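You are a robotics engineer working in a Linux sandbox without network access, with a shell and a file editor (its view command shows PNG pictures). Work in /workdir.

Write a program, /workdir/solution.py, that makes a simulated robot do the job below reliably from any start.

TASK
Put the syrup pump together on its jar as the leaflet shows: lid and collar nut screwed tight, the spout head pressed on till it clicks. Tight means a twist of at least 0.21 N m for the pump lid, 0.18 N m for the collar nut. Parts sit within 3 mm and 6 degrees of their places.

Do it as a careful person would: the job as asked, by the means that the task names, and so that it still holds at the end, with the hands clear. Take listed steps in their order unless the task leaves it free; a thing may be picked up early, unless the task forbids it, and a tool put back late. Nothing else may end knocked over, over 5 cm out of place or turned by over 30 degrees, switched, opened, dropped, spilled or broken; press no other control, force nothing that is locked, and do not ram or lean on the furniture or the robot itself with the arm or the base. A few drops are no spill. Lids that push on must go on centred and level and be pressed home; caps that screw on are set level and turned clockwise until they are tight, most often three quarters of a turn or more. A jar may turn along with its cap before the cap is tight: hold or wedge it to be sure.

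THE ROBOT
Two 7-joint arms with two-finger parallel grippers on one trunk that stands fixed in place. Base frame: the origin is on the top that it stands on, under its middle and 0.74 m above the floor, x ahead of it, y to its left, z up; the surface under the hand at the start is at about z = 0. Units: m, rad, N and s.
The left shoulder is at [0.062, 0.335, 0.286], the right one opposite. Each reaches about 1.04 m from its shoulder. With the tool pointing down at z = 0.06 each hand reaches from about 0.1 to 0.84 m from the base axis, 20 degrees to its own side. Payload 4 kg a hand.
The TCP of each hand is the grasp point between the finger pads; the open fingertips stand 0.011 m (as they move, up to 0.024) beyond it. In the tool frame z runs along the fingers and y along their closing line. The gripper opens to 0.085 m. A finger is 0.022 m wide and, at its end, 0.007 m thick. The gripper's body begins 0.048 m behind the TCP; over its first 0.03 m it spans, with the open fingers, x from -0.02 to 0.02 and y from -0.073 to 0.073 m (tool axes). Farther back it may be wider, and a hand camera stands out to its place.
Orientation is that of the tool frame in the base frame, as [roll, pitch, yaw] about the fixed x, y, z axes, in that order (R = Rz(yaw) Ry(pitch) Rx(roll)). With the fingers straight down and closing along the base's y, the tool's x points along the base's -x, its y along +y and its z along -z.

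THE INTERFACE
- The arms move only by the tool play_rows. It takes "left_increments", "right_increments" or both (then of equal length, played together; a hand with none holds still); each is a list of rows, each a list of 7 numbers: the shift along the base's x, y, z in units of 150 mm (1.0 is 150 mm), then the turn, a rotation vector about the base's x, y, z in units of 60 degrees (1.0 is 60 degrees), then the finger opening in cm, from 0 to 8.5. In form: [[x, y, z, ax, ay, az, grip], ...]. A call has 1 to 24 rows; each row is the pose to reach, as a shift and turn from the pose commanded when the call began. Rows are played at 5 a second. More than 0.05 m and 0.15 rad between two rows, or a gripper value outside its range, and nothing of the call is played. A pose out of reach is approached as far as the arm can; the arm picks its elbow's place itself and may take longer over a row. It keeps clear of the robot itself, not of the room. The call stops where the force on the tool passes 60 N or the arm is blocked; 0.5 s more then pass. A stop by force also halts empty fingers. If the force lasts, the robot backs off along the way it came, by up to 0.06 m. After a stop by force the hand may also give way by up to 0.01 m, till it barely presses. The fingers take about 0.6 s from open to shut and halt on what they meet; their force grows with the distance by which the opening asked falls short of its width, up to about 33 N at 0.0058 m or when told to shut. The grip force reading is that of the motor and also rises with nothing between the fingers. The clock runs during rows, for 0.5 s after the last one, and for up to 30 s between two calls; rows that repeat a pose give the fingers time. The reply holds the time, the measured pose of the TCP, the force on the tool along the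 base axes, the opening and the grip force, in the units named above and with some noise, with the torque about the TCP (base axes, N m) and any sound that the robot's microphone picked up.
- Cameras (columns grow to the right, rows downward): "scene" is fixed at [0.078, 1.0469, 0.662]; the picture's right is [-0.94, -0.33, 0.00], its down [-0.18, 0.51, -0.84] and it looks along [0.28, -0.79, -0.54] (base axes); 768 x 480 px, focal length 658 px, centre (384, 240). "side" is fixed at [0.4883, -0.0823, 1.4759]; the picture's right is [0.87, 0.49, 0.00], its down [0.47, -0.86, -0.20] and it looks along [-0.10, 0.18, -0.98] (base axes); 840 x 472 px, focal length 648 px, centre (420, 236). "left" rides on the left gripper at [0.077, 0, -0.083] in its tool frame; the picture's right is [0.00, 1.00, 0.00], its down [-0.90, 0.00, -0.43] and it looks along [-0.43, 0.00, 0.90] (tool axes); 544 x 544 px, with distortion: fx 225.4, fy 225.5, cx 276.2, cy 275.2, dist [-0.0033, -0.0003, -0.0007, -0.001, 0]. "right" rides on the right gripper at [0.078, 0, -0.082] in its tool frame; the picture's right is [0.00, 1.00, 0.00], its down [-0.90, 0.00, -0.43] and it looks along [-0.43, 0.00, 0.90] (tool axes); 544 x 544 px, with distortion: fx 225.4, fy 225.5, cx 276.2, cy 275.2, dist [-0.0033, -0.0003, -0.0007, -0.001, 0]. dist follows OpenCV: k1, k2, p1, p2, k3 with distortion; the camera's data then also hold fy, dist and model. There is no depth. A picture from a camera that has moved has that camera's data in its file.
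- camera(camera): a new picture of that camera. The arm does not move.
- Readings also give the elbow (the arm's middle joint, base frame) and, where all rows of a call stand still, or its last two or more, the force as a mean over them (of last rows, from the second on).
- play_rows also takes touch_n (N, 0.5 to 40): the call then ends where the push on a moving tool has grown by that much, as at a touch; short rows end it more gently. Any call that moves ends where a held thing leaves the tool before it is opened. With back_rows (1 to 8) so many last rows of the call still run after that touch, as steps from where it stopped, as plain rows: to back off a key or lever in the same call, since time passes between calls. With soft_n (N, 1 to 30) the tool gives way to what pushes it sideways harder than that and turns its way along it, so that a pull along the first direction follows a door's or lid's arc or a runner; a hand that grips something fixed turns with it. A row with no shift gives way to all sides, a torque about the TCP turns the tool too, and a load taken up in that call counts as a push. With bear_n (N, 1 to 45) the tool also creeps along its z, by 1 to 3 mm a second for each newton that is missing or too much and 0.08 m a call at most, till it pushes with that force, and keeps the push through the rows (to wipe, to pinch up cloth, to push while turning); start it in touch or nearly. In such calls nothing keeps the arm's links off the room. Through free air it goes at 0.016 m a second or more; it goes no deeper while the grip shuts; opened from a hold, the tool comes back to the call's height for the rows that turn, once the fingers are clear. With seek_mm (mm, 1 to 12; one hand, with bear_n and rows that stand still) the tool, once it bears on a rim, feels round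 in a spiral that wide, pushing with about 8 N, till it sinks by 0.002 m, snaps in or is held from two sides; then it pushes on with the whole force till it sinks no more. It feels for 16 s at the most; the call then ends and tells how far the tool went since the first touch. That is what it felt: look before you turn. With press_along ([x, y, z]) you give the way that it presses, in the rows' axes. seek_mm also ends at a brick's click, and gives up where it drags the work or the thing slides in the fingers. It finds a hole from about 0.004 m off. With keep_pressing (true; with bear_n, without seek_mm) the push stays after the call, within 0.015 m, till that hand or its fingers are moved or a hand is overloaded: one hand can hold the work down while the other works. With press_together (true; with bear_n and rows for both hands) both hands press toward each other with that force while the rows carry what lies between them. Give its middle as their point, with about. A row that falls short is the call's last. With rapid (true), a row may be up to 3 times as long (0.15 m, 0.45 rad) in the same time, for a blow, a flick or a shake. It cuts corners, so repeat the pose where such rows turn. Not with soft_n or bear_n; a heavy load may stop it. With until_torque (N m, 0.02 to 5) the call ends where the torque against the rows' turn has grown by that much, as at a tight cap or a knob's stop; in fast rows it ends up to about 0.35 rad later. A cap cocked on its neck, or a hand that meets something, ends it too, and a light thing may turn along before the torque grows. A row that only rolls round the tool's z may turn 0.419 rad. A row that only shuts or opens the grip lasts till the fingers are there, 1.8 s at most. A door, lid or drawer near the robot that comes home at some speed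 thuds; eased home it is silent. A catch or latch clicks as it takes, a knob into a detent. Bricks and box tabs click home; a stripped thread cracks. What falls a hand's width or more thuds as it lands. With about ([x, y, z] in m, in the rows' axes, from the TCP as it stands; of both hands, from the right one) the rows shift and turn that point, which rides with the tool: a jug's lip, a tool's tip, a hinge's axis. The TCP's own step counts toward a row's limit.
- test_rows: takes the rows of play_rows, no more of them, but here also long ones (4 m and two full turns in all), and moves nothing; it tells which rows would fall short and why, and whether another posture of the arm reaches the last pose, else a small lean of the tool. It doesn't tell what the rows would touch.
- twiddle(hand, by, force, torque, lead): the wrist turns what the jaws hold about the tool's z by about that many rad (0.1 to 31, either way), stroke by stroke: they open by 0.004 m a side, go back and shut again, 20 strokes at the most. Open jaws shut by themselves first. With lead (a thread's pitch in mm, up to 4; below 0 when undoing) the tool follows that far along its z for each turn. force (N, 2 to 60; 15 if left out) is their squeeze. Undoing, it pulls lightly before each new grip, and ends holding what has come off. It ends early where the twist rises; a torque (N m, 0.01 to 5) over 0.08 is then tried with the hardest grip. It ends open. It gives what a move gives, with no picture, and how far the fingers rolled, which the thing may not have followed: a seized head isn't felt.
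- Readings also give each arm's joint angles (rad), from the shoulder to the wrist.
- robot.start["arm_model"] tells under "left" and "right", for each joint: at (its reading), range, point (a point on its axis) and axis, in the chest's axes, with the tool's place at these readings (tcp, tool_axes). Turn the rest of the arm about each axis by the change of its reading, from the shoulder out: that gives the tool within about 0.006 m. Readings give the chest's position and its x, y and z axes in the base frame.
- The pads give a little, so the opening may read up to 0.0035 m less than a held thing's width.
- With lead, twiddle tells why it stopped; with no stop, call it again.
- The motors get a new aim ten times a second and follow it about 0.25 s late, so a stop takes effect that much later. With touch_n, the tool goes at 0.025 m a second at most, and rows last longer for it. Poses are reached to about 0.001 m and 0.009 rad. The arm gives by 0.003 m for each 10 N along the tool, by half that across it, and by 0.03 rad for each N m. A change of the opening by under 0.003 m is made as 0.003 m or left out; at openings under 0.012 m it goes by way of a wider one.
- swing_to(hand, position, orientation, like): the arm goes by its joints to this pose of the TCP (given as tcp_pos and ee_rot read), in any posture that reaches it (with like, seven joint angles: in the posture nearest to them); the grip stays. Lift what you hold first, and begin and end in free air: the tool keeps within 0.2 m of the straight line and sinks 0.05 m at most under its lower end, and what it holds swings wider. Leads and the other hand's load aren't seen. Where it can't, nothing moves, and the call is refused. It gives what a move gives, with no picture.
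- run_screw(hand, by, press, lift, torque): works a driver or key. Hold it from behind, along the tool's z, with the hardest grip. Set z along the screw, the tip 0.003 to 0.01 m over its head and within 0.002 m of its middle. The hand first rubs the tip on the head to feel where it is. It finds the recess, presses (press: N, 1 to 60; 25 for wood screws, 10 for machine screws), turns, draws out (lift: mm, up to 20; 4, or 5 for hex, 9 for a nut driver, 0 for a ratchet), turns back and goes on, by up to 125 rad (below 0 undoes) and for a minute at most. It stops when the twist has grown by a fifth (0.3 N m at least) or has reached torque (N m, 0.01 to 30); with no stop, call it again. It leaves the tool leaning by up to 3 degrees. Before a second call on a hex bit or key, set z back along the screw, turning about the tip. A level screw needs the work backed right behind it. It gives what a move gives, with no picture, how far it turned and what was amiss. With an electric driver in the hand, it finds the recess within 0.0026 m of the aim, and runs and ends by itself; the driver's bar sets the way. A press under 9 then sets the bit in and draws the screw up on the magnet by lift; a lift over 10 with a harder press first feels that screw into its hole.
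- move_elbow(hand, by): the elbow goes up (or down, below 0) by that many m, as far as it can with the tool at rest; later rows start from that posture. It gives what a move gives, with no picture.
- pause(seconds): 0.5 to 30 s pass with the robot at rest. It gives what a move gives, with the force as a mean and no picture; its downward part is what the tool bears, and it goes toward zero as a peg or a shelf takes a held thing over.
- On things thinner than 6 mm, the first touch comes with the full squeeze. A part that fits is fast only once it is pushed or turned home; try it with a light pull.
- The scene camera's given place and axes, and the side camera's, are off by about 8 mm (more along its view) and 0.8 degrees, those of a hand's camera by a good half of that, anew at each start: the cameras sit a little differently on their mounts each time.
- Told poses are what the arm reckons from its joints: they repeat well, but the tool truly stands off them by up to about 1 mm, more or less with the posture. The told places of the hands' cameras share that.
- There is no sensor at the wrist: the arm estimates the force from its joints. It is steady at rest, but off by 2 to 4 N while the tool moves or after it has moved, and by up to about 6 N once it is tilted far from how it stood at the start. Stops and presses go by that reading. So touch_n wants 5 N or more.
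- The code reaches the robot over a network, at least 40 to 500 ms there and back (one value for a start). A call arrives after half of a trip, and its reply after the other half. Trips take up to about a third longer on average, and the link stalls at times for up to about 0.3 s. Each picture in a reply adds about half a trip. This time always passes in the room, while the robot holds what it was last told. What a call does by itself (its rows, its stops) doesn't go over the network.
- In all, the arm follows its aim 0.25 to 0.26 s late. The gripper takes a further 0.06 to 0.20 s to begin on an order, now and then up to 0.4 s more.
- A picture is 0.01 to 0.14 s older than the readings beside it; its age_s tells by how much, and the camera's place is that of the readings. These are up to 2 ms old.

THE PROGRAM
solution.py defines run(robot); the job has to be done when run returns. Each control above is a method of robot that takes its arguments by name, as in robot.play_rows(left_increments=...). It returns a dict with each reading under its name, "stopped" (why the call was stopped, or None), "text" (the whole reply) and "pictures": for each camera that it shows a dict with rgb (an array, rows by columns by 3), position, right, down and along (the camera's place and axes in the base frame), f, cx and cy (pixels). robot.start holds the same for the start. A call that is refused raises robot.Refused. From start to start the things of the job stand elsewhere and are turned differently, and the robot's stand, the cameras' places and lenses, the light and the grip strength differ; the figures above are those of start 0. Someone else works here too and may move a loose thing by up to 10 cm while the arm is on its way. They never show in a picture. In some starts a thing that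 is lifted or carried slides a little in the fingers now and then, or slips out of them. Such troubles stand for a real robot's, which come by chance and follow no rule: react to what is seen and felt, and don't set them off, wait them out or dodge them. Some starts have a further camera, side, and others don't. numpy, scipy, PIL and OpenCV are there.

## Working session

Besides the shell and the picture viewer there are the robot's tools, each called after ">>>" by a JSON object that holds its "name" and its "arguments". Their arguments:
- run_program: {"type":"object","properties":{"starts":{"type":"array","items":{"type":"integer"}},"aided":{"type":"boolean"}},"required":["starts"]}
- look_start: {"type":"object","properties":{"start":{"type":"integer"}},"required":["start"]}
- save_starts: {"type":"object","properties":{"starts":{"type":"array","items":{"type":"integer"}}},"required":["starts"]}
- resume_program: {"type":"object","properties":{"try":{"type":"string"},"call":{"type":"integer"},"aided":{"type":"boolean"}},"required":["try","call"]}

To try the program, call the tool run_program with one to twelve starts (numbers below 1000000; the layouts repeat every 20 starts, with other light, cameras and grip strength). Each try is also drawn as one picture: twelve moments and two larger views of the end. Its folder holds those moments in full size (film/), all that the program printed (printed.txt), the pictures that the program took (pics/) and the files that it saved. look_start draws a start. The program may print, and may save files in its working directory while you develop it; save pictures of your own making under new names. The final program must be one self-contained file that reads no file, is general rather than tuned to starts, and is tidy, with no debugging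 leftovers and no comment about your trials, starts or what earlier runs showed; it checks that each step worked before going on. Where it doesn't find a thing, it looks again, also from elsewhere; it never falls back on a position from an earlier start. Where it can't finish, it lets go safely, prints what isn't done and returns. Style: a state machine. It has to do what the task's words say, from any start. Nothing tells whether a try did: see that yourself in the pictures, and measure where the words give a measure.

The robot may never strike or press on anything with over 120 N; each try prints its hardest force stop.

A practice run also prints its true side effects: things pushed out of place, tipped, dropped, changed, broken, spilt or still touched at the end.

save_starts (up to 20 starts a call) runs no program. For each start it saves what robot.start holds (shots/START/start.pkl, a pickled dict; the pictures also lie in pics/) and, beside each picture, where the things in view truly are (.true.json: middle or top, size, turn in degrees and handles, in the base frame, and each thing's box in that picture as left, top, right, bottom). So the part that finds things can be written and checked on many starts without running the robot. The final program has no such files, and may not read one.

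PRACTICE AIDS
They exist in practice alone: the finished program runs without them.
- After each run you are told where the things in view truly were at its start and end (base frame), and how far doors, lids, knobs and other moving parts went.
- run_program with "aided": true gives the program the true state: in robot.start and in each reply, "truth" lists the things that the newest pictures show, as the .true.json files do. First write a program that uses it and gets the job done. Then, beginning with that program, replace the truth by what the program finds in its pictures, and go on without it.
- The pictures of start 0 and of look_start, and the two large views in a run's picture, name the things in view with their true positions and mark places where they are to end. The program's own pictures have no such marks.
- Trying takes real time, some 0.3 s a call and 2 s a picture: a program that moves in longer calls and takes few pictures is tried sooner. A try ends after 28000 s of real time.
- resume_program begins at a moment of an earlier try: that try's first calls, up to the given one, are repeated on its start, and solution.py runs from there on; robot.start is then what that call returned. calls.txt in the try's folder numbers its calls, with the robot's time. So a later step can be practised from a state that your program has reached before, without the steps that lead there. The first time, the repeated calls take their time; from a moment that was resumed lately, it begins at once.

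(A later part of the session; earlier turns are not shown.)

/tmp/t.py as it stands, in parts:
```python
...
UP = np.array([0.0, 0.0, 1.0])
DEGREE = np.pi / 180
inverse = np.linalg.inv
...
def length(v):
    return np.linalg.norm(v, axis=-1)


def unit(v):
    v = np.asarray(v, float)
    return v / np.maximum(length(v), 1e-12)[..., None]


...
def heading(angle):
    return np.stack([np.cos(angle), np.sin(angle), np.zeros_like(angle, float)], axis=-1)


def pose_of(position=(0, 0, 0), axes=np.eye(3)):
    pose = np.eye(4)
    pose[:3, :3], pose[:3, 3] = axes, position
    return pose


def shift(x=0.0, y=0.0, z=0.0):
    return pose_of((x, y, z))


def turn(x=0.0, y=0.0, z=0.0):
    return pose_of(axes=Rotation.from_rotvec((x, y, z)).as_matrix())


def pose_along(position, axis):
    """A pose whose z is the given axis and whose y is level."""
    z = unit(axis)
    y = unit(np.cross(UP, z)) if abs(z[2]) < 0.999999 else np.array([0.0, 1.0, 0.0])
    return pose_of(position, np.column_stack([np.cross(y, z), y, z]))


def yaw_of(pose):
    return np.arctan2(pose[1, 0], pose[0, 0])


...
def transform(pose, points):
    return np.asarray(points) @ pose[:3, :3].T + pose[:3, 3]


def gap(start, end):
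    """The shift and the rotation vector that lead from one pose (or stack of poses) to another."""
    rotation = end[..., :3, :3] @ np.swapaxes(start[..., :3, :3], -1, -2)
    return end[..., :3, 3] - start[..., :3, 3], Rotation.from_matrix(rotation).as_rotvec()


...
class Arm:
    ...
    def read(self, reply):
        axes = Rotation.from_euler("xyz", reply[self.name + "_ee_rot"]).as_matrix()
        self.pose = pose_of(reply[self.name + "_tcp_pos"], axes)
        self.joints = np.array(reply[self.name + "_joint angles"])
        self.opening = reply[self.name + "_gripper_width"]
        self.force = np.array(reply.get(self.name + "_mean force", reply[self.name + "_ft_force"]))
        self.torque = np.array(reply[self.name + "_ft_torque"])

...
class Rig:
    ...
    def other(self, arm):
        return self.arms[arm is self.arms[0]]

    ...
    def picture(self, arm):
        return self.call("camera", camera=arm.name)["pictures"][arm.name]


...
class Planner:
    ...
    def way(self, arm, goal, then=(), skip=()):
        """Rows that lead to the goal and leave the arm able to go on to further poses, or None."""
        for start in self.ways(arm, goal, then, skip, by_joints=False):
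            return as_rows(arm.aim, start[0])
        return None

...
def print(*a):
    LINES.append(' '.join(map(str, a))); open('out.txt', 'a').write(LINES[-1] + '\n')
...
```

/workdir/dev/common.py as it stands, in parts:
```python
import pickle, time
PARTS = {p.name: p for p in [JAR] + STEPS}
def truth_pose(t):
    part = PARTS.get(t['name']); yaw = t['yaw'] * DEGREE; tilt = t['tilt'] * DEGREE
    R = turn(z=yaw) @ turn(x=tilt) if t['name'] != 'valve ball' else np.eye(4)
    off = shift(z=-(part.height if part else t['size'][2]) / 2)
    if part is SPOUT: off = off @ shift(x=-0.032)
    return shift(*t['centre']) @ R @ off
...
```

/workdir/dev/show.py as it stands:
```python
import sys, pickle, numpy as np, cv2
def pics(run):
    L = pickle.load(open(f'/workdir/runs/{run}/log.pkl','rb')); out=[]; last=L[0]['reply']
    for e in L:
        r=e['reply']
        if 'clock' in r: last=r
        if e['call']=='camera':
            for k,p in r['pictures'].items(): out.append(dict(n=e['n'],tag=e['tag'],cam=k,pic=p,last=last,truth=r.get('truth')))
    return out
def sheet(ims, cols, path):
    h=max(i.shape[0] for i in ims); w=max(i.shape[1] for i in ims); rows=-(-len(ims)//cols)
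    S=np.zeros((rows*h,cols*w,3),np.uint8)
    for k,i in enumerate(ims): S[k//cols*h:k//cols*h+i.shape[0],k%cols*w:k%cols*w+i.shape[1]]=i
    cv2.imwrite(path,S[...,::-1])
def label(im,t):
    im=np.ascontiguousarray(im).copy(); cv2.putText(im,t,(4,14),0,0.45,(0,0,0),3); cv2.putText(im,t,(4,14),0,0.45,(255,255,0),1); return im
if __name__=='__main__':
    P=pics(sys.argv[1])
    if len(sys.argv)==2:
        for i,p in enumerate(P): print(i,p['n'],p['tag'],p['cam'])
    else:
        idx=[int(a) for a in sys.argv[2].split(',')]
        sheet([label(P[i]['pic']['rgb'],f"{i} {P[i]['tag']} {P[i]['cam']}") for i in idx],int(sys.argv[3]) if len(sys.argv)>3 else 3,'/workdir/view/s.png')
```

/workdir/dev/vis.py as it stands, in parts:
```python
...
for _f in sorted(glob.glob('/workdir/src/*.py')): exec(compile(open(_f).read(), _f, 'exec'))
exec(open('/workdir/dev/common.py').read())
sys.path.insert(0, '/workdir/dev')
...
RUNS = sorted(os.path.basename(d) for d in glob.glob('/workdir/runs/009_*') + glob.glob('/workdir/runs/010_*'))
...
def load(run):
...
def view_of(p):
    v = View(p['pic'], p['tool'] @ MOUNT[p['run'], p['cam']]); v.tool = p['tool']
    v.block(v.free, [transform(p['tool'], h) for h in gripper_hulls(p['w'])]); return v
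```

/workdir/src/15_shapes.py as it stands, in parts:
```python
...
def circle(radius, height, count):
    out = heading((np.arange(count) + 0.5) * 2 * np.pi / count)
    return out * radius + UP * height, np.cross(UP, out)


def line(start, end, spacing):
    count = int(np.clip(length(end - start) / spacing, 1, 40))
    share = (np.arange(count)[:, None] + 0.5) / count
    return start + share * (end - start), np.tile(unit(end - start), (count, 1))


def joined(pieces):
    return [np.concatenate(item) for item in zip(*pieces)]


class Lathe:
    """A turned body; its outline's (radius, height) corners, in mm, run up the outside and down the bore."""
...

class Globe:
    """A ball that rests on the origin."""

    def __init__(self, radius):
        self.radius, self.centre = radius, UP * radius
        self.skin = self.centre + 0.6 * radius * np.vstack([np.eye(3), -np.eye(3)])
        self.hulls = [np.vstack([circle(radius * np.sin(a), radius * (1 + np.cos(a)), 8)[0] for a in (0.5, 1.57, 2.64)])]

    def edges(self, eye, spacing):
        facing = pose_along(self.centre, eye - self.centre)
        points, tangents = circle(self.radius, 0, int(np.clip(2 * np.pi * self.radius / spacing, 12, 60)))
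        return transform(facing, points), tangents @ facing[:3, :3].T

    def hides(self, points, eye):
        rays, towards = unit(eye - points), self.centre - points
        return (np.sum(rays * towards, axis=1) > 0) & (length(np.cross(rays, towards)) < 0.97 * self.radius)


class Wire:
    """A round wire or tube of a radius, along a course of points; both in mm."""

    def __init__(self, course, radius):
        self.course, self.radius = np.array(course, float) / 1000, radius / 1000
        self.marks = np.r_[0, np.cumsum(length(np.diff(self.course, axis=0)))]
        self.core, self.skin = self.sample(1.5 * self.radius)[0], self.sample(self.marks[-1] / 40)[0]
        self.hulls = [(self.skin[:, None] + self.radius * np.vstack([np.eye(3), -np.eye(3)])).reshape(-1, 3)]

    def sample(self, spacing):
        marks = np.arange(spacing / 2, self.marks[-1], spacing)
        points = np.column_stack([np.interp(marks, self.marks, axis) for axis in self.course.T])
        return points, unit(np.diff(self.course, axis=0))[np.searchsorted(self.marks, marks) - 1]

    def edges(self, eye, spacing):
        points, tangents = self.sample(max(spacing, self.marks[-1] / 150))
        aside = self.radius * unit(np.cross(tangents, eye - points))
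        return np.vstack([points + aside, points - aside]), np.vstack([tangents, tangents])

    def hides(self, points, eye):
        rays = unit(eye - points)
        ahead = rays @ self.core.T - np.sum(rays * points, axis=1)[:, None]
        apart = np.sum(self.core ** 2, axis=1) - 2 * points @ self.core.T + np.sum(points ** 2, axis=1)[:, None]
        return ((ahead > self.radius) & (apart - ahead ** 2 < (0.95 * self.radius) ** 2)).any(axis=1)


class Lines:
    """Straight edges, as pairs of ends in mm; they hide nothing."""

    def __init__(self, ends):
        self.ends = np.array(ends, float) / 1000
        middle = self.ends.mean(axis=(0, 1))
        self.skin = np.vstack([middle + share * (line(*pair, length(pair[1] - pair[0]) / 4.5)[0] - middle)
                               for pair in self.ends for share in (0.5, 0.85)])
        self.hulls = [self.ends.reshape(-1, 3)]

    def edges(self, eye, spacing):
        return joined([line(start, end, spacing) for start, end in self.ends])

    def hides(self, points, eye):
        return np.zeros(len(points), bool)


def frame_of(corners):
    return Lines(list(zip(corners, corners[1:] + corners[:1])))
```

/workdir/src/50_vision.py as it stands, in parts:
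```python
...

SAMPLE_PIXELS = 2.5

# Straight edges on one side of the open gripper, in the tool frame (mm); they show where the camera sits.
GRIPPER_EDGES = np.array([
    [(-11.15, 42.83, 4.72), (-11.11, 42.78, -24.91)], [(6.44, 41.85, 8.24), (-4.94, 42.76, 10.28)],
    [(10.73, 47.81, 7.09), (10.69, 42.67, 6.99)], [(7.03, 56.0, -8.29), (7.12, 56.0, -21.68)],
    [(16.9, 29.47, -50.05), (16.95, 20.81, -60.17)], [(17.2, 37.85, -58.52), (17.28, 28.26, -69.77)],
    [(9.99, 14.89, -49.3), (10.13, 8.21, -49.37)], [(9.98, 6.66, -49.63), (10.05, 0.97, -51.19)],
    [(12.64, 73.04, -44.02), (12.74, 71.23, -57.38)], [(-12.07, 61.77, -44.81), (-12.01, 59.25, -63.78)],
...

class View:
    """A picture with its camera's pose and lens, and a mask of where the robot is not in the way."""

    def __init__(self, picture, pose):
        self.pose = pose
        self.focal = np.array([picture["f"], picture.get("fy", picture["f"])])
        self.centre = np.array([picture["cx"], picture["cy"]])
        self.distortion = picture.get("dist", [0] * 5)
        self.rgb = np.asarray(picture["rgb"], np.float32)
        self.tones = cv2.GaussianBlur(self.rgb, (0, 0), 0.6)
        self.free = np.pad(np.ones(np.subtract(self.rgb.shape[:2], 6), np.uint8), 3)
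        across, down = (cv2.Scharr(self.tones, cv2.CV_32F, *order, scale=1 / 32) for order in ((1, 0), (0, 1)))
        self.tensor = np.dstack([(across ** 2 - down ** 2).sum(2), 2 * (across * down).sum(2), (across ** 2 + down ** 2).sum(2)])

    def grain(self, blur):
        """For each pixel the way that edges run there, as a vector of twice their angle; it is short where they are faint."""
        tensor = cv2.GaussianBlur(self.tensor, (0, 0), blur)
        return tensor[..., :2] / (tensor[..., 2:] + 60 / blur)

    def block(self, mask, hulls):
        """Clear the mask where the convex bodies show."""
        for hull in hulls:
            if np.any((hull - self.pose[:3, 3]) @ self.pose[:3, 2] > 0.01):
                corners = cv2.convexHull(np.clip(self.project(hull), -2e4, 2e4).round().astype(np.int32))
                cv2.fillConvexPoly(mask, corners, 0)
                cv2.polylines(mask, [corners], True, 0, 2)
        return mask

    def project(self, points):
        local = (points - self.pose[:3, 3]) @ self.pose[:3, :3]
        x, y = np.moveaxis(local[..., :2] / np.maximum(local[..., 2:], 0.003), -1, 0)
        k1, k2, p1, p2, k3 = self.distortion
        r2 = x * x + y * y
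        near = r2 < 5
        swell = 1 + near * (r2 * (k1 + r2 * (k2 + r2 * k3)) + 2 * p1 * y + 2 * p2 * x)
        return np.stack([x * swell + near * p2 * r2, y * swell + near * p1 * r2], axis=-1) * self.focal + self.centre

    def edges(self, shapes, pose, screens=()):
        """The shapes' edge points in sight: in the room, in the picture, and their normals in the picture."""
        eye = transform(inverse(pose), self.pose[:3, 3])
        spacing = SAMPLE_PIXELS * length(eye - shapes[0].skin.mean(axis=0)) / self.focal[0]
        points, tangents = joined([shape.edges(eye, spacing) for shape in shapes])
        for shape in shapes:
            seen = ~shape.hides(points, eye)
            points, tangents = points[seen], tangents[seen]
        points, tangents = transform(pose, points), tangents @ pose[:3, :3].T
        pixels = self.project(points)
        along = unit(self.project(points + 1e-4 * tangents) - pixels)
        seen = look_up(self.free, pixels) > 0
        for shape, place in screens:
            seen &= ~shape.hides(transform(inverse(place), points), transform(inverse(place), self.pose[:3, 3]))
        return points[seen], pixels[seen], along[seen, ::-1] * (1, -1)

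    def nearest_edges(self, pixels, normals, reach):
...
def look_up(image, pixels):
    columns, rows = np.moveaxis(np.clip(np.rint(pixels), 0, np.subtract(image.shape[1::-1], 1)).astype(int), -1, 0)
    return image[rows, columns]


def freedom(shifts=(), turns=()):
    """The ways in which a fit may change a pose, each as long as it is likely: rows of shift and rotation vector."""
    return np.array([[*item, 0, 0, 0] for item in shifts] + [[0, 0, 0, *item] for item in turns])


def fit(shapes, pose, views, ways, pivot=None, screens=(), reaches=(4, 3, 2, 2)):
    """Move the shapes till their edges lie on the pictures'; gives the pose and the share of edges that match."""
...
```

```bash
cd /workdir && cp src/20_parts.py dev/old_parts.py && cat > src/20_parts.py <<'E'


# ----------------------------------------------------------------------------
# The things of the job. A thing's frame has its origin in the middle of its foot, z up as it is built in.
# Dimensions in this table are in mm and degrees.
# ----------------------------------------------------------------------------

class Thing:
    """Something to find and keep clear of.

    size is half the width of its main body; rests are the ways in which it can lie, as roll and pitch.
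    """

    def __init__(self, name, colour, size, shapes, rests=((0, 0),)):
        self.name, self.colour, self.size, self.shapes = name, colour, size / 1000, shapes
        self.rests = [turn(y=pitch * DEGREE) @ turn(x=roll * DEGREE) for roll, pitch in rests]
        self.hulls = [hull for shape in shapes for hull in shape.hulls]
        self.skin = np.vstack([shape.skin for shape in shapes if shape is shapes[0] or not isinstance(shape, Lathe)])
        self.centre = shapes[0].skin.mean(axis=0)
        self.round = len(shapes) == 1 and isinstance(shapes[0], (Lathe, Globe))
        if self.round:
            self.centre[:2] = 0
        self.height = np.vstack(self.hulls)[:, 2].max()

    def lowest(self, pose):
        return transform(pose, np.vstack(self.hulls))[:, 2].min()

    def resting(self, attitude, spot):
        """The pose in which it rests in that attitude, with its centre over the spot."""
        return pose_of(spot - transform(attitude, self.centre) * (1, 1, 0) - UP * self.lowest(attitude)) @ attitude


def spring_course():
    turns = np.linspace(0, 9, 217)
    return heading(2 * np.pi * turns) * 9.2 + UP * np.interp(turns, (0, 1, 8, 9), (1.1, 2.4, 42.6, 43.9))[:, None]


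def peg(x, radius, top, bore=0):
    return Lathe([(radius, 8), (radius, top), (bore, top), (bore, 8)], shift(x / 1000))


JAR = Thing("syrup jar", "grey", 54, [Lathe([(0, 0), (65, 0), (66, 12), (54, 18), (54, 115), (52.5, 115), (52.5, 8), (0, 8)])])
RACK = Thing("drain rack", "green", 35, [Panel([(-110, -35, 8), (110, -35, 8), (110, 35, 8), (-110, 35, 8)]),
                                         peg(85, 12, 54, 6), peg(25, 15, 20, 11.5), peg(-30, 7, 22), peg(-85, 9, 20, 5)])
LEAFLET = Thing("leaflet", "white", 100, [Panel([(-210, -96, 1), (210, -96, 1), (210, 92, 265), (-210, 92, 265)])])
LID = Thing("pump lid", "grey", 58, [Lathe([(57, 0), (58, 13.3), (25.8, 13.3), (25.8, 27.3), (18.1, 27.3), (18.1, 43.3),
                                            (15.2, 43.3), (15.2, 11), (55, 11), (55, 0)])], [(0, 0), (0, 180), (0, 143)])
BARREL = Thing("pump barrel", "white", 15, [Lathe([(5, 0), (5, 53.3), (14.1, 63.7), (14.1, 130.3), (18.1, 130.3), (18.1, 139),
                                                   (12.2, 139), (11, 136), (11, 68), (3, 68), (3, 0)])], [(0, 85), (0, 180)])
BALL = Thing("valve ball", "grey", 6, [Globe(7)])
SPRING = Thing("pump spring", "grey", 10, [Wire(spring_course(), 0.9)], [(0, 0), (0, 90)])
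PLUNGER = Thing("pump plunger", "grey", 9, [Lathe([(0, 0), (10.3, 0), (10.3, 15.5), (5, 15.5), (5, 89), (3.4, 92.3), (0, 92.3)])], [(0, 0), (0, 93)])
BUSH = Thing("guide bush", "blue", 15, [Lathe([(10.3, 0), (10.3, 8.1), (16.9, 8.1), (16.9, 11.3), (8.9, 11.3), (8.9, 25),
                                               (5.4, 25.3), (5.4, 0)])], [(0, 0), (0, 180), (0, 120), (0, 51)])
NUT = Thing("collar nut", "black", 25, [Lathe([(25.3, 0), (25.3, 27.3), (9.9, 27.3), (9.9, 23.4), (20.5, 23.4), (20.5, 0)])], [(0, 0), (0, 180), (0, 90)])
RING = Thing("portion ring", "yellow", 12, [Lathe([(11.8, 0), (11.8, 16.2), (5.4, 16.2), (5.4, 0)])], [(0, 0), (0, 90)])
SPOUT = Thing("spout head", "red", 19, [Lathe([(16.5, 0), (18.9, 2.2), (18.9, 21.8), (16, 26.3), (0, 26.3), (0, 13), (5, 13), (5, 0)]),
                                        Wire([(19, 0, 17.2), (71, 0, 16.8), (78.6, 0, 8)], 4.9)], [(0, 0), (180, 0), (90, 10), (-90, 10)])
STEPS = [LID, BARREL, BALL, SPRING, PLUNGER, BUSH, NUT, RING, SPOUT]
THINGS = [JAR, LID, RACK, LEAFLET, NUT, BARREL, SPOUT, BUSH, RING, PLUNGER, SPRING, BALL]
E
python3 - <<'E'
s=open('/workdir/src/15_shapes.py').read()
s=s[:s.index('class Globe:')]+'''class Globe:
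    """A mirror ball that rests on the origin: beside its rim it shows the line where it mirrors the horizon."""

    def __init__(self, radius):
        self.radius = radius / 1000
        self.centre = UP * self.radius
        self.skin = self.centre + 0.45 * self.radius * np.vstack([np.eye(3), -np.eye(3)])
        self.hulls = [self.centre + self.radius * np.vstack([circle(np.sin(a), np.cos(a), 8)[0] for a in np.arange(5) * np.pi / 4])]

    def edges(self, eye, spacing):
        towards = unit(eye - self.centre)
        around, onward = circle(1, 0, int(np.clip(2 * np.pi * self.radius / spacing, 12, 60)))
        axes = pose_along(self.centre, towards)[:3, :3]
        normals = unit(towards + around)
        return joined([(self.centre + self.radius * around @ axes.T, onward @ axes.T),
                       (self.centre + self.radius * normals, unit(np.cross(np.cross(normals, onward), normals)))])

    def hides(self, points, eye):
        rays, towards = unit(eye - points), self.centre - points
        return (np.sum(rays * towards, axis=1) > 0) & (length(np.cross(rays, towards)) < 0.97 * self.radius)


'''+s[s.index('class Wire:'):s.index('class Lines:')]+'''class Lines:
    """Straight edges, as pairs of ends in mm; they hide nothing."""

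    def __init__(self, ends):
        self.ends = np.array(ends, float) / 1000
        self.skin = self.ends.reshape(-1, 3)
        self.hulls = [self.skin]

    def edges(self, eye, spacing):
        return joined([line(start, end, spacing) for start, end in self.ends])

    def hides(self, points, eye):
        return np.zeros(len(points), bool)


class Panel(Lines):
    """A flat rectangle, given by its corners in turn."""

    def __init__(self, corners):
        super().__init__(list(zip(corners, corners[1:] + corners[:1])))
        self.origin, self.sides = self.ends[0, 0], self.ends[:2, 1] - self.ends[:2, 0]
        self.skin = self.origin + (np.array(list(np.ndindex(9, 7))) + 0.5) / (9, 7) @ self.sides
        self.into = inverse(np.vstack([self.sides, unit(np.cross(*self.sides))]))

    def hides(self, points, eye):
        points, eye = (points - self.origin) @ self.into, (eye - self.origin) @ self.into
        crossing = points[:, :2] + (eye[:2] - points[:, :2]) * points[:, 2:] / (points[:, 2:] - eye[2] + 1e-12)
        return (points[:, 2] * np.sign(eye[2]) < -0.001) & (np.abs(crossing - 0.5) < 0.5).all(axis=1)
'''
open('/workdir/src/15_shapes.py','w').write(s)
s=open('/workdir/src/50_vision.py').read()
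old=s[s.index('class View:'):s.index('    def block(self')]
new='''class View:
    """A picture with its camera's pose and lens, and a mask of where the robot is not in the way."""

    def __init__(self, picture, pose):
        self.pose, self.eye = pose, pose[:3, 3]
        self.focal = np.array([picture["f"], picture.get("fy", picture["f"])])
        self.centre = np.array([picture["cx"], picture["cy"]])
        self.distortion = picture.get("dist", [0] * 5)
        self.rgb = np.asarray(picture["rgb"], np.float32)
        self.tones = cv2.GaussianBlur(self.rgb, (0, 0), 0.6)
        self.free = np.pad(np.ones(np.subtract(self.rgb.shape[:2], 6), np.uint8), 3)
        self.wood, self.maps = np.zeros(3), {}

    def shades(self):
        """For each pixel how blue against red, how green and how light it is."""
        return np.log(self.tones + 8) @ np.array([(-1, -0.5, 1 / 3), (0, 1, 1 / 3), (1, -0.5, 1 / 3)], np.float32)

    def tint(self, colour):
        """For each pixel how far it has that colour, from 0 to 1."""
        if colour not in self.maps:
            low, high = np.transpose(COLOURS[colour])
            shades = self.shades() - self.wood
            self.maps[colour] = np.clip(np.minimum(shades - low, high - shades) / (0.18, 0.1, 0.35), 0, 1).prod(axis=2).astype(np.float32)
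        return self.maps[colour]

    def grain(self, blur):
        """For each pixel the way that edges run there, as a vector of twice their angle; it is short where they are faint."""
        if blur not in self.maps:
            across, down = (cv2.Scharr(self.tones, cv2.CV_32F, *order, scale=1 / 32) for order in ((1, 0), (0, 1)))
            tensor = np.stack([across ** 2 - down ** 2, 2 * across * down, across ** 2 + down ** 2], axis=2).sum(axis=3)
            tensor = cv2.GaussianBlur(tensor, (0, 0), blur)
            self.maps[blur] = tensor[..., :2] / (tensor[..., 2:] + 80 / blur)
        return self.maps[blur]

'''
s=s.replace(old,new).replace('self.pose[:3, 3]','self.eye').replace('SAMPLE_PIXELS = 2.5\n','''SAMPLE_PIXELS = 2.5

# Each colour as ranges of blue against red, of green and of lightness, all counted from the wood of the top.
COLOURS = {"grey": [(0.1, 0.8), (-0.23, 0.14), (-9, 9)], "white": [(0.1, 0.8), (-0.23, 0.14), (-0.35, 9)],
           "black": [(-0.2, 0.8), (-0.23, 0.14), (-9, -0.3)], "blue": [(0.65, 9), (-0.4, 0.1), (-9, 9)],
           "green": [(0.2, 1.2), (0.17, 9), (-9, 9)], "yellow": [(-9, -0.1), (0.08, 9), (-9, 9)],
           "red": [(-9, -0.1), (-9, -0.17), (-9, 9)], "brown": [(-0.6, 0.35), (-0.4, 0.02), (-9, -0.55)]}
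''')
open('/workdir/src/50_vision.py','w').write(s)
E
cat > src/60_finding.py <<'E'


# ----------------------------------------------------------------------------
# Finding things: where their colour shows in all views, which pose explains the edges there
# ----------------------------------------------------------------------------

CELL = 0.003
TOP_GRID = np.stack(np.meshgrid(np.arange(-0.12, 1.0, CELL), np.arange(-0.6, 0.75, CELL), [0.0], indexing="ij"), -1)[:, :, 0]
LEVEL = np.eye(3)[:2]


def wood_shade(views):
    """The usual shade of the top in these views."""
    samples = []
    for view in views:
        pixels = view.project(TOP_GRID[50:250:6, 80:340:6].reshape(-1, 3))
        samples.append(look_up(view.shades(), pixels[look_up(view.free, pixels) > 0]))
    samples = np.vstack(samples)
    return np.median(samples[samples[:, 0] < np.percentile(samples[:, 0], 30) + 0.12], axis=0)


def likeness(thing, pose, views, screens=(), step=0.0, count=0):
    """How well edges and colour bear the thing out, at the best of the shifts on a level grid; gives that pose too."""
    offsets = (np.array(list(np.ndindex(2 * count + 1, 2 * count + 1))) - count) * step @ LEVEL
    centre, total, weight = transform(pose, thing.centre), np.zeros(len(offsets)), 10
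    for view in views:
        points, pixels, normals = view.edges(thing.shapes, pose, screens)
        skin = transform(pose, thing.skin)
        skin = view.project(skin[view.sees(skin, screens)])
        if len(points) < 6 or not len(skin):
            continue
        moves = (view.project(centre + offsets) - view.project(centre))[:, None]
        blur = 2.0 ** np.clip(np.rint(np.log2(0.4 * step * view.focal[0] / length(centre - view.eye) + 0.5)), -0.5, 3)
        twice = np.column_stack([normals[:, 0] ** 2 - normals[:, 1] ** 2, 2 * normals[:, 0] * normals[:, 1]])
        sparse = slice(None, None, 1 + len(points) // 150)
        edges = np.sum(look_up(view.grain(blur), pixels[sparse] + moves) * twice[sparse], axis=2).mean(axis=1)
        rim = view.project(transform(pose, np.vstack(thing.hulls))) - skin.mean(axis=0)
        rim = cv2.convexHull(rim.astype(np.float32))[:, 0]
        rim = np.vstack([rim + share * (np.roll(rim, 1, axis=0) - rim) for share in (0, 0.33, 0.67)])
        halo = skin.mean(axis=0) + 1.1 * rim + 2 * unit(rim)
        tint = view.tint(thing.colour)
        contrast = look_up(tint, skin + moves).mean(axis=1) - 0.5 * look_up(tint, halo + moves).mean(axis=1)
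        total += len(points) * (edges + contrast) / 2
        weight += len(points)
    return total.max() / weight, pose_of(offsets[np.argmax(total)]) @ pose


def likely_spots(thing, views, others, ground):
    """The places, best first, where a patch of the thing's colour and size shows from all sides."""
    level = TOP_GRID + UP * (ground + {JAR: 0.11, LEAFLET: 0.06}.get(thing, min(thing.height / 2, 0.014)))[..., None]
    shown, seen = np.zeros(ground.shape), np.zeros(ground.shape)
    for view in views:
        pixels = view.project(level).astype(np.float32)
        open_ = view.block(view.free.copy(), [transform(pose, hull) for other, pose in others.items()
                                              if other is not RACK for hull in other.hulls])
        weight = np.where(ground > 0.05, look_up(view.free, pixels), look_up(open_, pixels)) / length(level - view.eye) ** 2
        shown += weight * cv2.remap(view.tint(thing.colour), pixels, None, cv2.INTER_LINEAR)
        seen += weight
    share = shown / (seen + 2)
    near, wide = (ndimage.uniform_filter(share, 1 + 2 * int(factor * thing.size / CELL)) for factor in (0.7, 2.2))
    merit = near - 0.8 * wide
    while merit.max() > 0.04:
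        peak = np.unravel_index(np.argmax(merit), merit.shape)
        labels = ndimage.label((merit > 0.5 * merit[peak]) & (length(TOP_GRID - TOP_GRID[peak]) < 5 * thing.size))[0]
        patch = labels == labels[peak]
        yield TOP_GRID[patch].mean(axis=0) + UP * ground[peak]
        merit[ndimage.distance_transform_edt(~patch) * CELL < 0.7 * thing.size] = 0


def resting_ways(pose, sway=0.005):
    """How a resting thing may lie off a guess: a flat foot stays flat."""
    flat = abs(pose[2, 2]) > 0.999
    return freedom([*sway * LEVEL, UP * (0.0003 if flat else 0.003)], [*LEVEL * (0.001 if flat else 0.08), UP * 0.15])


def examine(thing, spot, views, screens):
    """The best pose for the thing near a spot, and its likeness."""
    middle = spot + UP * min(thing.height / 2, 0.1)
    views = sorted((view for view in views if view.sees(middle[None], screens)[0]), key=lambda view: length(view.eye - middle))
    step, trials = max(0.0015, thing.size / 5), []
    for rest in thing.rests:
        spread = np.sqrt(np.mean(length(transform(rest, thing.skin - thing.centre)[:, :2]) ** 2))
        count = 1 if thing.round and abs(rest[2, 2]) > 0.999 else int(np.clip(np.pi * spread / step, 8, 40))
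        sweep = [likeness(thing, thing.resting(turn(z=2 * np.pi * i / count) @ rest, spot), views[:3], (), step, 6)
                 for i in range(count)]
        trials += sorted(sweep, key=lambda item: -item[0])[:3]
    trials.sort(key=lambda item: -item[0])
    reach = int(np.clip(thing.size / 0.008, 3, 10))
    poses = [fit(thing.shapes, pose, views[:5], resting_ways(pose, 3 * step), None, screens, (reach, reach, 3, 2, 2))[0]
             for score, pose in trials[:5] if score > 0.7 * trials[0][0]]
    return max((likeness(thing, pose, views[:5], screens) for pose in poses), key=lambda item: item[0], default=(0, None))
E
python3 - <<'E'
s=open('/workdir/src/50_vision.py').read()
s=s.replace('''        seen = look_up(self.free, pixels) > 0
        for shape, place in screens:
            seen &= ~shape.hides(transform(inverse(place), points), transform(inverse(place), self.eye))
        return points[seen], pixels[seen], along[seen, ::-1] * (1, -1)
''','''        seen = self.sees(points, screens)
        return points[seen], pixels[seen], along[seen, ::-1] * (1, -1)

    def sees(self, points, screens=()):
        """Which points are in the picture and hidden neither by the robot nor by the screens: (thing, pose) pairs."""
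        seen = (look_up(self.free, self.project(points)) > 0) & ((points - self.eye) @ self.pose[:3, 2] > 0.01)
        for thing, pose in screens:
            into = inverse(pose)
            seen &= ~thing.shapes[0].hides(transform(into, points), transform(into, self.eye))
        return seen
''')
s=s.replace("self.pose, self.eye = pose, pose[:3, 3]","self.pose, self.eye = pose, pose[:3, 3]")
open('/workdir/src/50_vision.py','w').write(s)
s=open('/workdir/dev/common.py').read()
s=s.replace("PARTS = {p.name: p for p in [JAR] + STEPS}","PARTS = {p.name: p for p in THINGS}").replace("off = shift(z=-(part.height if part else t['size'][2]) / 2)","off = shift(z=-t['size'][2] / 2)")
open('/workdir/dev/common.py','w').write(s)
E
cat >> dev/vis.py <<'E'
def true_pose(p, name):
    T = truth_pose(p['T'][name])
    if name == 'pump barrel' and T[2, 2] < 0: T = T @ shift(z=0.139) @ turn(x=np.pi)
    return T
_WOOD = {}
def full_view(p, P):
    v = view_of(p); k = p['run'], p['cam']
    if k not in _WOOD: _WOOD[k] = wood_shade([view_of(q) for q in P if q['cam'] == p['cam'] and (q['tag'].startswith('survey') or q['tag'] == '')])
    v.wood = _WOOD[k]; return v
def error(thing, T, U):
    d = (transform(T, thing.centre) - transform(U, thing.centre)) * 1000
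    a = np.arccos(np.clip(T[:3, 2] @ U[:3, 2], -1, 1)) / DEGREE if thing.round or thing is SPRING else length(gap(T, U)[1]) / DEGREE
    return np.r_[d, a]
E
cat > /tmp/a.py <<'E'
exec(open('/workdir/dev/vis.py').read())
for run in RUNS[3:][int(sys.argv[1])::2]:
    P=load(run); S=[p for p in P if p['tag'].startswith('survey')]; V=[full_view(p,P) for p in S]; TT={}
    for p in S: TT.update(p['T'])
    known={}; print(run)
    for th in THINGS:
        t0=time.time(); ground=np.zeros(TOP_GRID.shape[:2])
        if RACK in known: L=np.abs(transform(inverse(known[RACK]),TOP_GRID)); ground[(L[...,0]<0.11)&(L[...,1]<0.035)]=0.008
        sp=[s for s,_ in zip(likely_spots(th,V,known,ground),range(3))]
        if th is PLUNGER and RACK in known: sp=[transform(known[RACK],(0.025,0,0.008))]+sp[:2]
        res=[examine(th,s,V,list(known.items())) for s in sp]
        U=true_pose(dict(T=TT),th.name)
        if not res: print('  ',th.name,'NO SPOT'); continue
        sc,T=max(res,key=lambda r:r[0]); known[th]=T; e=error(th,T,U)
        print('  ',f'{th.name:13}',np.array([r[0] for r in res]),e.round(1),round(time.time()-t0,1),'BAD' if length(e[:3])>4 or e[3]>6 else '')
E
(python3 /tmp/a.py 0 > /tmp/o0.txt 2>&1 &  python3 /tmp/a.py 1 > /tmp/o1.txt 2>&1; wait); head -28 /tmp/o0.txt; grep -h -E "BAD|NO SPOT|Error|start" /tmp/o0.txt /tmp/o1.txt
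```

```text
010_start41
   syrup jar     [0.79 0.35 0.41] [-0.3 -0.3 -0.2  0. ] 0.7 
   pump lid      [0.79 0.45 0.42] [-2.   0.1 -0.4  0. ] 1.2 
   drain rack    [0.61 0.61] [-3.1  1.2 -7.7  0.1] 1.3 BAD
   leaflet       [0.64 0.53 0.39] [ 6.7 -1.7 -1.5  1.5] 0.7 BAD
   collar nut    [0.74 0.37 0.18] [-0.8  0.9 -0.4  0. ] 1.0 
   pump barrel   [0.76 0.47 0.41] [-1.4 -0.2  2.6  0.5] 1.3 
   spout head    [0.68 0.29 0.68] [ 1.2 -0.7  0.   0.6] 2.7 
   guide bush    [0.73] [-1.5 -0.4 -0.5  0. ] 0.6 
   portion ring  [0.75] [-0.9  0.3  0.   0. ] 0.4 
   pump plunger  [0.33 0.36 0.4 ] [ 229.  -105.4  -34.8   92.6] 1.1 BAD
   pump spring   [0.57 0.37 0.33] [-0.2 -1.6 -0.8  0. ] 1.6 
   valve ball    [0.57 0.34 0.2 ] [-0.6 -0.4  0.   0. ] 0.3 
010_start43
   syrup jar     [0.74 0.36 0.35] [-1.2 -0.7 -0.7  0. ] 0.6 
   pump lid      [0.77 0.44 0.43] [-1.8 -1.1 -0.5  0. ] 1.2 
   drain rack    [0.69 0.35] [-0.8 -0.8 -7.9  0. ] 1.1 BAD
Traceback (most recent call last):
  File "/tmp/a.py", line 12, in <module>
    U=true_pose(dict(T=TT),th.name)
  File "<string>", line 39, in true_pose
KeyError: 'leaflet'
010_start41
   drain rack    [0.61 0.61] [-3.1  1.2 -7.7  0.1] 1.3 BAD
   leaflet       [0.64 0.53 0.39] [ 6.7 -1.7 -1.5  1.5] 0.7 BAD
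   pump plunger  [0.33 0.36 0.4 ] [ 229.  -105.4  -34.8   92.6] 1.1 BAD
010_start43
   drain rack    [0.69 0.35] [-0.8 -0.8 -7.9  0. ] 1.1 BAD
KeyError: 'leaflet'
010_start42
   drain rack    [0.66 0.38 0.66] [-1.7  0.7 -7.9  0.2] 1.7 BAD
KeyError: 'leaflet'
```

```bash
cd /workdir && python3 - <<'E'
s=open('/workdir/src/20_parts.py').read()
s=s.replace('''[Panel([(-110, -35, 8), (110, -35, 8), (110, 35, 8), (-110, 35, 8)]),
''','''[*[Panel([(-110, -35, z), (110, -35, z), (110, 35, z), (-110, 35, z)]) for z in (8, 0)],
''')
open('/workdir/src/20_parts.py','w').write(s)
s=open('/tmp/a.py').read()
s=s.replace("        U=true_pose(dict(T=TT),th.name)\n","").replace("e=error(th,T,U)","e=error(th,T,true_pose(dict(T=TT),th.name)) if th.name in TT else np.r_[T[:3,3]*1000,yaw_of(T)/DEGREE]")
open('/tmp/a.py','w').write(s); open('/workdir/dev/t_survey.py','w').write(s)
E
(python3 /tmp/a.py 0 > /tmp/o0.txt 2>&1 &  python3 /tmp/a.py 1 > /tmp/o1.txt 2>&1; wait); cat /tmp/o0.txt /tmp/o1.txt | grep -v start | sort -s -k1,2 | cut -c4-
```

```text
collar nut    [0.74 0.37 0.18] [-0.8  0.9 -0.4  0. ] 1.1 
collar nut    [0.77 0.34 0.31] [-0.4  1.4 -0.6  0. ] 1.1 
collar nut    [0.74 0.37 0.32] [-1.5  0.  -0.6  0. ] 1.0 
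collar nut    [0.81 0.34 0.33] [-1.  -1.1 -0.5  0. ] 1.0 
collar nut    [0.82 0.39 0.35] [-0.5 -0.2 -0.3  0. ] 1.0 
collar nut    [0.83 0.35 0.17] [ 0.9  0.3 -0.6  0. ] 1.2 
collar nut    [0.76 0.38 0.22] [-0.5  1.  -0.4  0. ] 1.0 
collar nut    [0.81 0.38 0.31] [ 0.4 -0.2 -0.5  0. ] 1.1 
collar nut    [0.79 0.34 0.22] [-0.5  0.4 -0.5  0. ] 0.9 
collar nut    [0.81 0.4  0.31] [-0.9  0.7 -0.5  0. ] 1.0 
drain rack    [0.66 0.66] [-1.1  0.2 -0.   0.1] 1.5 
drain rack    [0.74 0.37] [-0.9 -1.4 -0.4  0.4] 1.5 
drain rack    [0.71 0.34] [-0.8  1.7 -0.1  0.5] 1.5 
drain rack    [0.76 0.36] [-0.3 -1.5 -0.2  0.3] 1.5 
drain rack    [0.67 0.38 0.66] [-2.4 -0.3  0.1  0.3] 2.1 
drain rack    [0.71 0.4  0.71] [ 0.3 -0.6 -0.2  0.7] 2.1 
drain rack    [0.71 0.71 0.71] [-0.7 -0.4  0.   0.5] 2.0 
drain rack    [0.76 0.33 0.75] [-0.3  0.3 -0.3  0.3] 2.2 
drain rack    [0.69 0.32 0.69] [ 0.2 -0.6 -0.1  0.4] 2.1 
drain rack    [0.76 0.4  0.37] [-0.5  0.8 -0.1  0.1] 2.1 
guide bush    [0.73] [-1.5 -0.4 -0.5  0. ] 0.6 
guide bush    [0.75] [-0.1  1.  -0.6  0. ] 0.6 
guide bush    [0.75] [-1.   0.1 -0.5  0. ] 0.6 
guide bush    [0.78 0.16 0.2 ] [-0.1 -0.9 -0.6  0. ] 1.0 
guide bush    [0.82 0.22 0.19] [-0.1 -1.1 -0.5  0. ] 1.1 
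guide bush    [0.75] [ 1.3  0.7 -0.5  0. ] 0.6 
guide bush    [0.74] [-0.1  0.2 -0.6  0. ] 0.6 
guide bush    [0.75] [ 0.1  0.6 -0.6  0. ] 0.6 
guide bush    [0.71 0.07] [-0.4  0.9 -0.5  0. ] 1.0 
guide bush    [0.8] [-1.2  0.5 -0.5  0. ] 0.6 
leaflet       [0.44 0.65 0.58] [ 3.6  2.7 -1.5  0.6] 0.6 BAD
leaflet       [0.45 0.71 0.62] [ 2.5 -1.2 -1.5  0.4] 0.7 
leaflet       [0.46 0.61 0.63] [ 281.7 -682.6   -1.5    4.9] 0.6 BAD
leaflet       [0.59 0.55 0.58] [ 751.2 -324.    -0.9  177.1] 0.9 BAD
leaflet       [0.59 0.44 0.52] [ 0.7 -5.2 -1.5  0.3] 0.8 BAD
leaflet       [0.64 0.53 0.39] [ 6.7 -1.7 -1.5  1.5] 0.8 BAD
leaflet       [0.64 0.53 0.44] [-0.9 -3.  -1.4  0.8] 0.6 
leaflet       [0.66 0.43 0.47] [-1.3  2.6 -1.5  0.6] 0.8 
leaflet       [0.69 0.54 0.34] [ 766.2 -333.1   -0.9 -175.6] 1.0 BAD
leaflet       [0.74 0.52 0.42] [ 3.8 -0.2 -1.5  0.4] 0.6 BAD
portion ring  [0.75] [-0.9  0.3  0.   0. ] 0.5 
portion ring  [0.81] [ 0.1  0.4 -0.1  0. ] 0.4 
portion ring  [0.59] [-1.3  1.3 -0.   0. ] 0.4 
portion ring  [0.8] [-1.1 -1.2 -0.   0. ] 0.5 
portion ring  [0.51 0.17 0.22] [-1.  -0.4  0.   0. ] 0.7 
portion ring  [0.76] [0.6 0.4 0.1 0. ] 0.5 
portion ring  [0.76] [-0.5  0.4 -0.   0. ] 0.4 
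portion ring  [0.8] [-0.9  1.1 -0.1  0. ] 0.5 
portion ring  [0.78] [-0.2 -0.5 -0.1  0. ] 0.5 
portion ring  [0.79] [-0.6  0.8  0.1  0. ] 0.4 
pump barrel   [0.76 0.47 0.41] [-1.4 -0.2  2.6  0.5] 1.6 
pump barrel   [0.69 0.19 0.42] [-0.8 -1.3  0.8  0.4] 1.2 
pump barrel   [0.72 0.43 0.4 ] [-38.   -7.4   0.8 173.5] 1.4 BAD
pump barrel   [0.74 0.47 0.41] [-0.5 -0.  -1.3  3.2] 1.4 
pump barrel   [0.67 0.49 0.41] [-3.2 -1.1  4.2  3.5] 1.8 BAD
pump barrel   [0.72 0.43 0.38] [0.6 0.7 1.  0.5] 1.6 
pump barrel   [0.65 0.46 0.47] [-0.1 -0.   1.8  1.3] 1.2 
pump barrel   [0.74 0.45 0.47] [-10.9 -37.2  -1.6 173.5] 1.5 BAD
pump barrel   [0.74 0.26 0.  ] [-0.6 -0.   0.   0.2] 0.9 
pump barrel   [0.73 0.   0.48] [-1.   0.9  2.   1.2] 1.1 
pump lid      [0.79 0.45 0.42] [-2.   0.1 -0.4  0. ] 1.2 
pump lid      [0.77 0.44 0.43] [-1.8 -1.1 -0.5  0. ] 1.3 
pump lid      [0.86 0.44 0.45] [-1.4  1.1 -0.6  0. ] 1.2 
pump lid      [0.88 0.47 0.47] [ 1.2  0.8 -0.8  0. ] 1.3 
pump lid      [0.9  0.43 0.48] [-0.4 -0.1 -0.6  0. ] 1.4 
pump lid      [0.77 0.42 0.43] [-0.6  0.5 -0.6  0. ] 1.2 
pump lid      [0.86 0.46 0.51] [-0.5 -0.  -0.3  0. ] 1.2 
pump lid      [0.83 0.49 0.44] [ 0.2  1.2 -0.7  0. ] 1.3 
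pump lid      [0.44 0.85 0.5 ] [-0.1  0.7 -0.6  0. ] 1.2 
pump lid      [0.91 0.5  0.42] [-0.8  0.6 -0.6  0. ] 1.2 
pump plunger  [0.42 0.36 0.4 ] [-1.5 -0.3  0.   0. ] 1.2 
pump plunger  [0.3  0.35 0.3 ] [310.3  21.3  -8.    0. ] 0.9 BAD
pump plunger  [0.3  0.38 0.4 ] [158.9 200.8 -35.5  91. ] 1.0 BAD
pump plunger  [0.4  0.38 0.4 ] [ 0.2 -0.6 -0.   0. ] 1.1 
pump plunger  [0.45 0.35 0.45] [-0.4 -1.5  0.1  0. ] 1.1 
pump plunger  [0.28 0.37 0.48] [ 338.4 -139.7  -36.1   90.9] 1.2 BAD
pump plunger  [0.37 0.41 0.12] [-96.2  -0.1  -8.    0. ] 1.2 BAD
pump plunger  [0.37 0.37 0.44] [-345.9  491.3  -35.1   94.3] 1.2 BAD
pump plunger  [0.39 0.35 0.42] [192.3 185.1 -35.3  94.6] 0.9 BAD
pump plunger  [0.4  0.34 0.16] [-1.3  0.5 -0.1  0. ] 1.2 
pump spring   [0.57 0.35 0.33] [-0.2 -1.6 -0.8  0. ] 1.7 
pump spring   [0.33 0.12 0.38] [ 120.1 -404.7  -13.    89.2] 1.4 BAD
pump spring   [0.56 0.35 0.34] [-0.2 -0.6 -0.8  0. ] 1.4 
pump spring   [0.64 0.33 0.35] [-0.8 -0.7 -0.8  0. ] 1.5 
pump spring   [0.53 0.42 0.44] [-0.3 -0.4 -0.8  0. ] 1.8 
pump spring   [0.6  0.36 0.34] [ 0.7 -0.6 -0.9  0. ] 1.5 
pump spring   [0.34 0.37 0.35] [314.3 422.2  -0.8   0. ] 1.4 BAD
pump spring   [0.57 0.34 0.37] [ 0.1 -0.7 -0.8  0. ] 1.6 
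pump spring   [0.56 0.32 0.13] [-0.3  0.2 -0.8  0. ] 1.4 
pump spring   [0.61 0.16 0.33] [-1.3 -0.1 -0.8  0. ] 1.5 
spout head    [0.68 0.29 0.68] [ 1.2 -0.7  0.   0.6] 3.1 
spout head    [0.6  0.26 0.62] [-1.1  0.8 -0.1  0.6] 2.9 
spout head    [0.7  0.31] [-2.6  1.3 -0.   0.8] 2.0 
spout head    [0.75 0.33] [ 1.5  0.3 -0.1  0.6] 2.3 
spout head    [0.76 0.37 0.18] [-0.7 -0.9  0.   0.3] 3.4 
spout head    [0.66 0.3 ] [ 1.1  0.3 -0.1  1.1] 2.0 
spout head    [0.76 0.34] [-0.7  1.4  0.1  0. ] 2.3 
spout head    [0.78 0.34] [ 0.4  0.6 -0.   0.3] 2.3 
spout head    [0.72 0.33] [-0.2  0.1 -0.   0.3] 2.0 
spout head    [0.73 0.32] [-0.1  1.3  0.   0.2] 2.4 
syrup jar     [0.79 0.35 0.41] [-0.3 -0.3 -0.2  0. ] 0.8 
syrup jar     [0.74 0.36 0.35] [-1.2 -0.7 -0.7  0. ] 0.6 
syrup jar     [0.68 0.36 0.36] [-0.6 -0.1 -0.9  0. ] 0.7 
syrup jar     [0.78 0.36 0.35] [ 1.1 -0.2 -0.9  0. ] 0.7 
syrup jar     [0.74 0.39 0.34] [-0.1 -0.5 -0.6  0. ] 0.7 
syrup jar     [0.69 0.43 0.36] [ 0.4  0.8 -0.7  0. ] 0.8 
syrup jar     [0.63 0.37 0.32] [-0.6 -0.5 -0.7  0. ] 0.7 
syrup jar     [0.79 0.37 0.37] [ 0.1  0.4 -0.9  0. ] 0.7 
syrup jar     [0.81 0.39 0.33] [-0.6  0.  -0.8  0. ] 0.7 
syrup jar     [0.73 0.38 0.33] [-0.9  0.7 -0.5  0. ] 0.7 
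valve ball    [0.57 0.34 0.44] [-0.6 -0.4  0.   0. ] 0.3 
valve ball    [0.5  0.33 0.32] [-1.1  1.4 -0.   0. ] 0.3 
valve ball    [0.57 0.33 0.29] [-0.3  1.8  0.   0. ] 0.3 
valve ball    [0.63 0.34 0.27] [-0.3 -1.7  0.   0. ] 0.3 
valve ball    [0.53 0.41 0.3 ] [-1.1 -2.8  0.   0. ] 0.3 
valve ball    [0.61 0.22 0.38] [1.2 1.9 0.  0. ] 0.3 
valve ball    [0.46 0.29 0.32] [ 0.8 -2.8 -0.   0. ] 0.3 
valve ball    [0.41 0.36 0.29] [ 2.2 -2.3 -0.   0. ] 0.3 
valve ball    [0.64 0.24 0.33] [ 0.7 -1.5 -0.   0. ] 0.3 
valve ball    [0.55 0.33 0.18] [-2.6  1.2  0.   0. ] 0.3 
```

```bash
cd /workdir && grep -h -E "start|leaflet.*BAD|spring.*BAD|barrel.*BAD" /tmp/o0.txt /tmp/o1.txt | cut -c1-90 | tr '\n' '|'; cat > /tmp/b.py <<'E'
exec(open('/workdir/dev/vis.py').read())
ims=[]
for run in ('010_start43','010_start44'):
    P=load(run); S=[p for p in P if p['tag'].startswith('survey')]; TT={}
    for p in S: TT.update(p['T'])
    U=true_pose(dict(T=TT),'pump spring'); print(U[:3,3])
    for p in S:
        v=view_of(p); im=v.rgb.astype(np.uint8); im[v.free==0]//=2; q=v.project(U[:3,3]); cv2.circle(im,tuple(np.clip(q,-999,999).astype(int).tolist()),16,(255,0,255),1); ims.append(cv2.resize(im,(408,408),interpolation=cv2.INTER_AREA))
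sheet(ims,4,'view/s.png')
E
rm -f view/s.png; python3 /tmp/b.py
```

```text
010_start41|   leaflet       [0.64 0.53 0.39] [ 6.7 -1.7 -1.5  1.5] 0.8 BAD|010_start43|   leaflet       [0.59 0.55 0.58] [ 751.2 -324.    -0.9  177.1] 0.9 BAD|   pump spring   [0.33 0.12 0.38] [ 120.1 -404.7  -13.    89.2] 1.4 BAD|010_start45|   pump barrel   [0.72 0.43 0.4 ] [-38.   -7.4   0.8 173.5] 1.4 BAD|010_start49|   leaflet       [0.74 0.52 0.42] [ 3.8 -0.2 -1.5  0.4] 0.6 BAD|010_start51|   leaflet       [0.46 0.61 0.63] [ 281.7 -682.6   -1.5    4.9] 0.6 BAD|   pump barrel   [0.67 0.49 0.41] [-3.2 -1.1  4.2  3.5] 1.8 BAD|010_start42|   leaflet       [0.69 0.54 0.34] [ 766.2 -333.1   -0.9 -175.6] 1.0 BAD|010_start44|   pump spring   [0.34 0.37 0.35] [314.3 422.2  -0.8   0. ] 1.4 BAD|010_start47|   leaflet       [0.44 0.65 0.58] [ 3.6  2.7 -1.5  0.6] 0.6 BAD|   pump barrel   [0.74 0.45 0.47] [-10.9 -37.2  -1.6 173.5] 1.5 BAD|010_start50|   leaflet       [0.59 0.44 0.52] [ 0.7 -5.2 -1.5  0.3] 0.8 BAD|010_start56|[0.48 0.01 0.  ]
[ 0.25 -0.2   0.  ]
```

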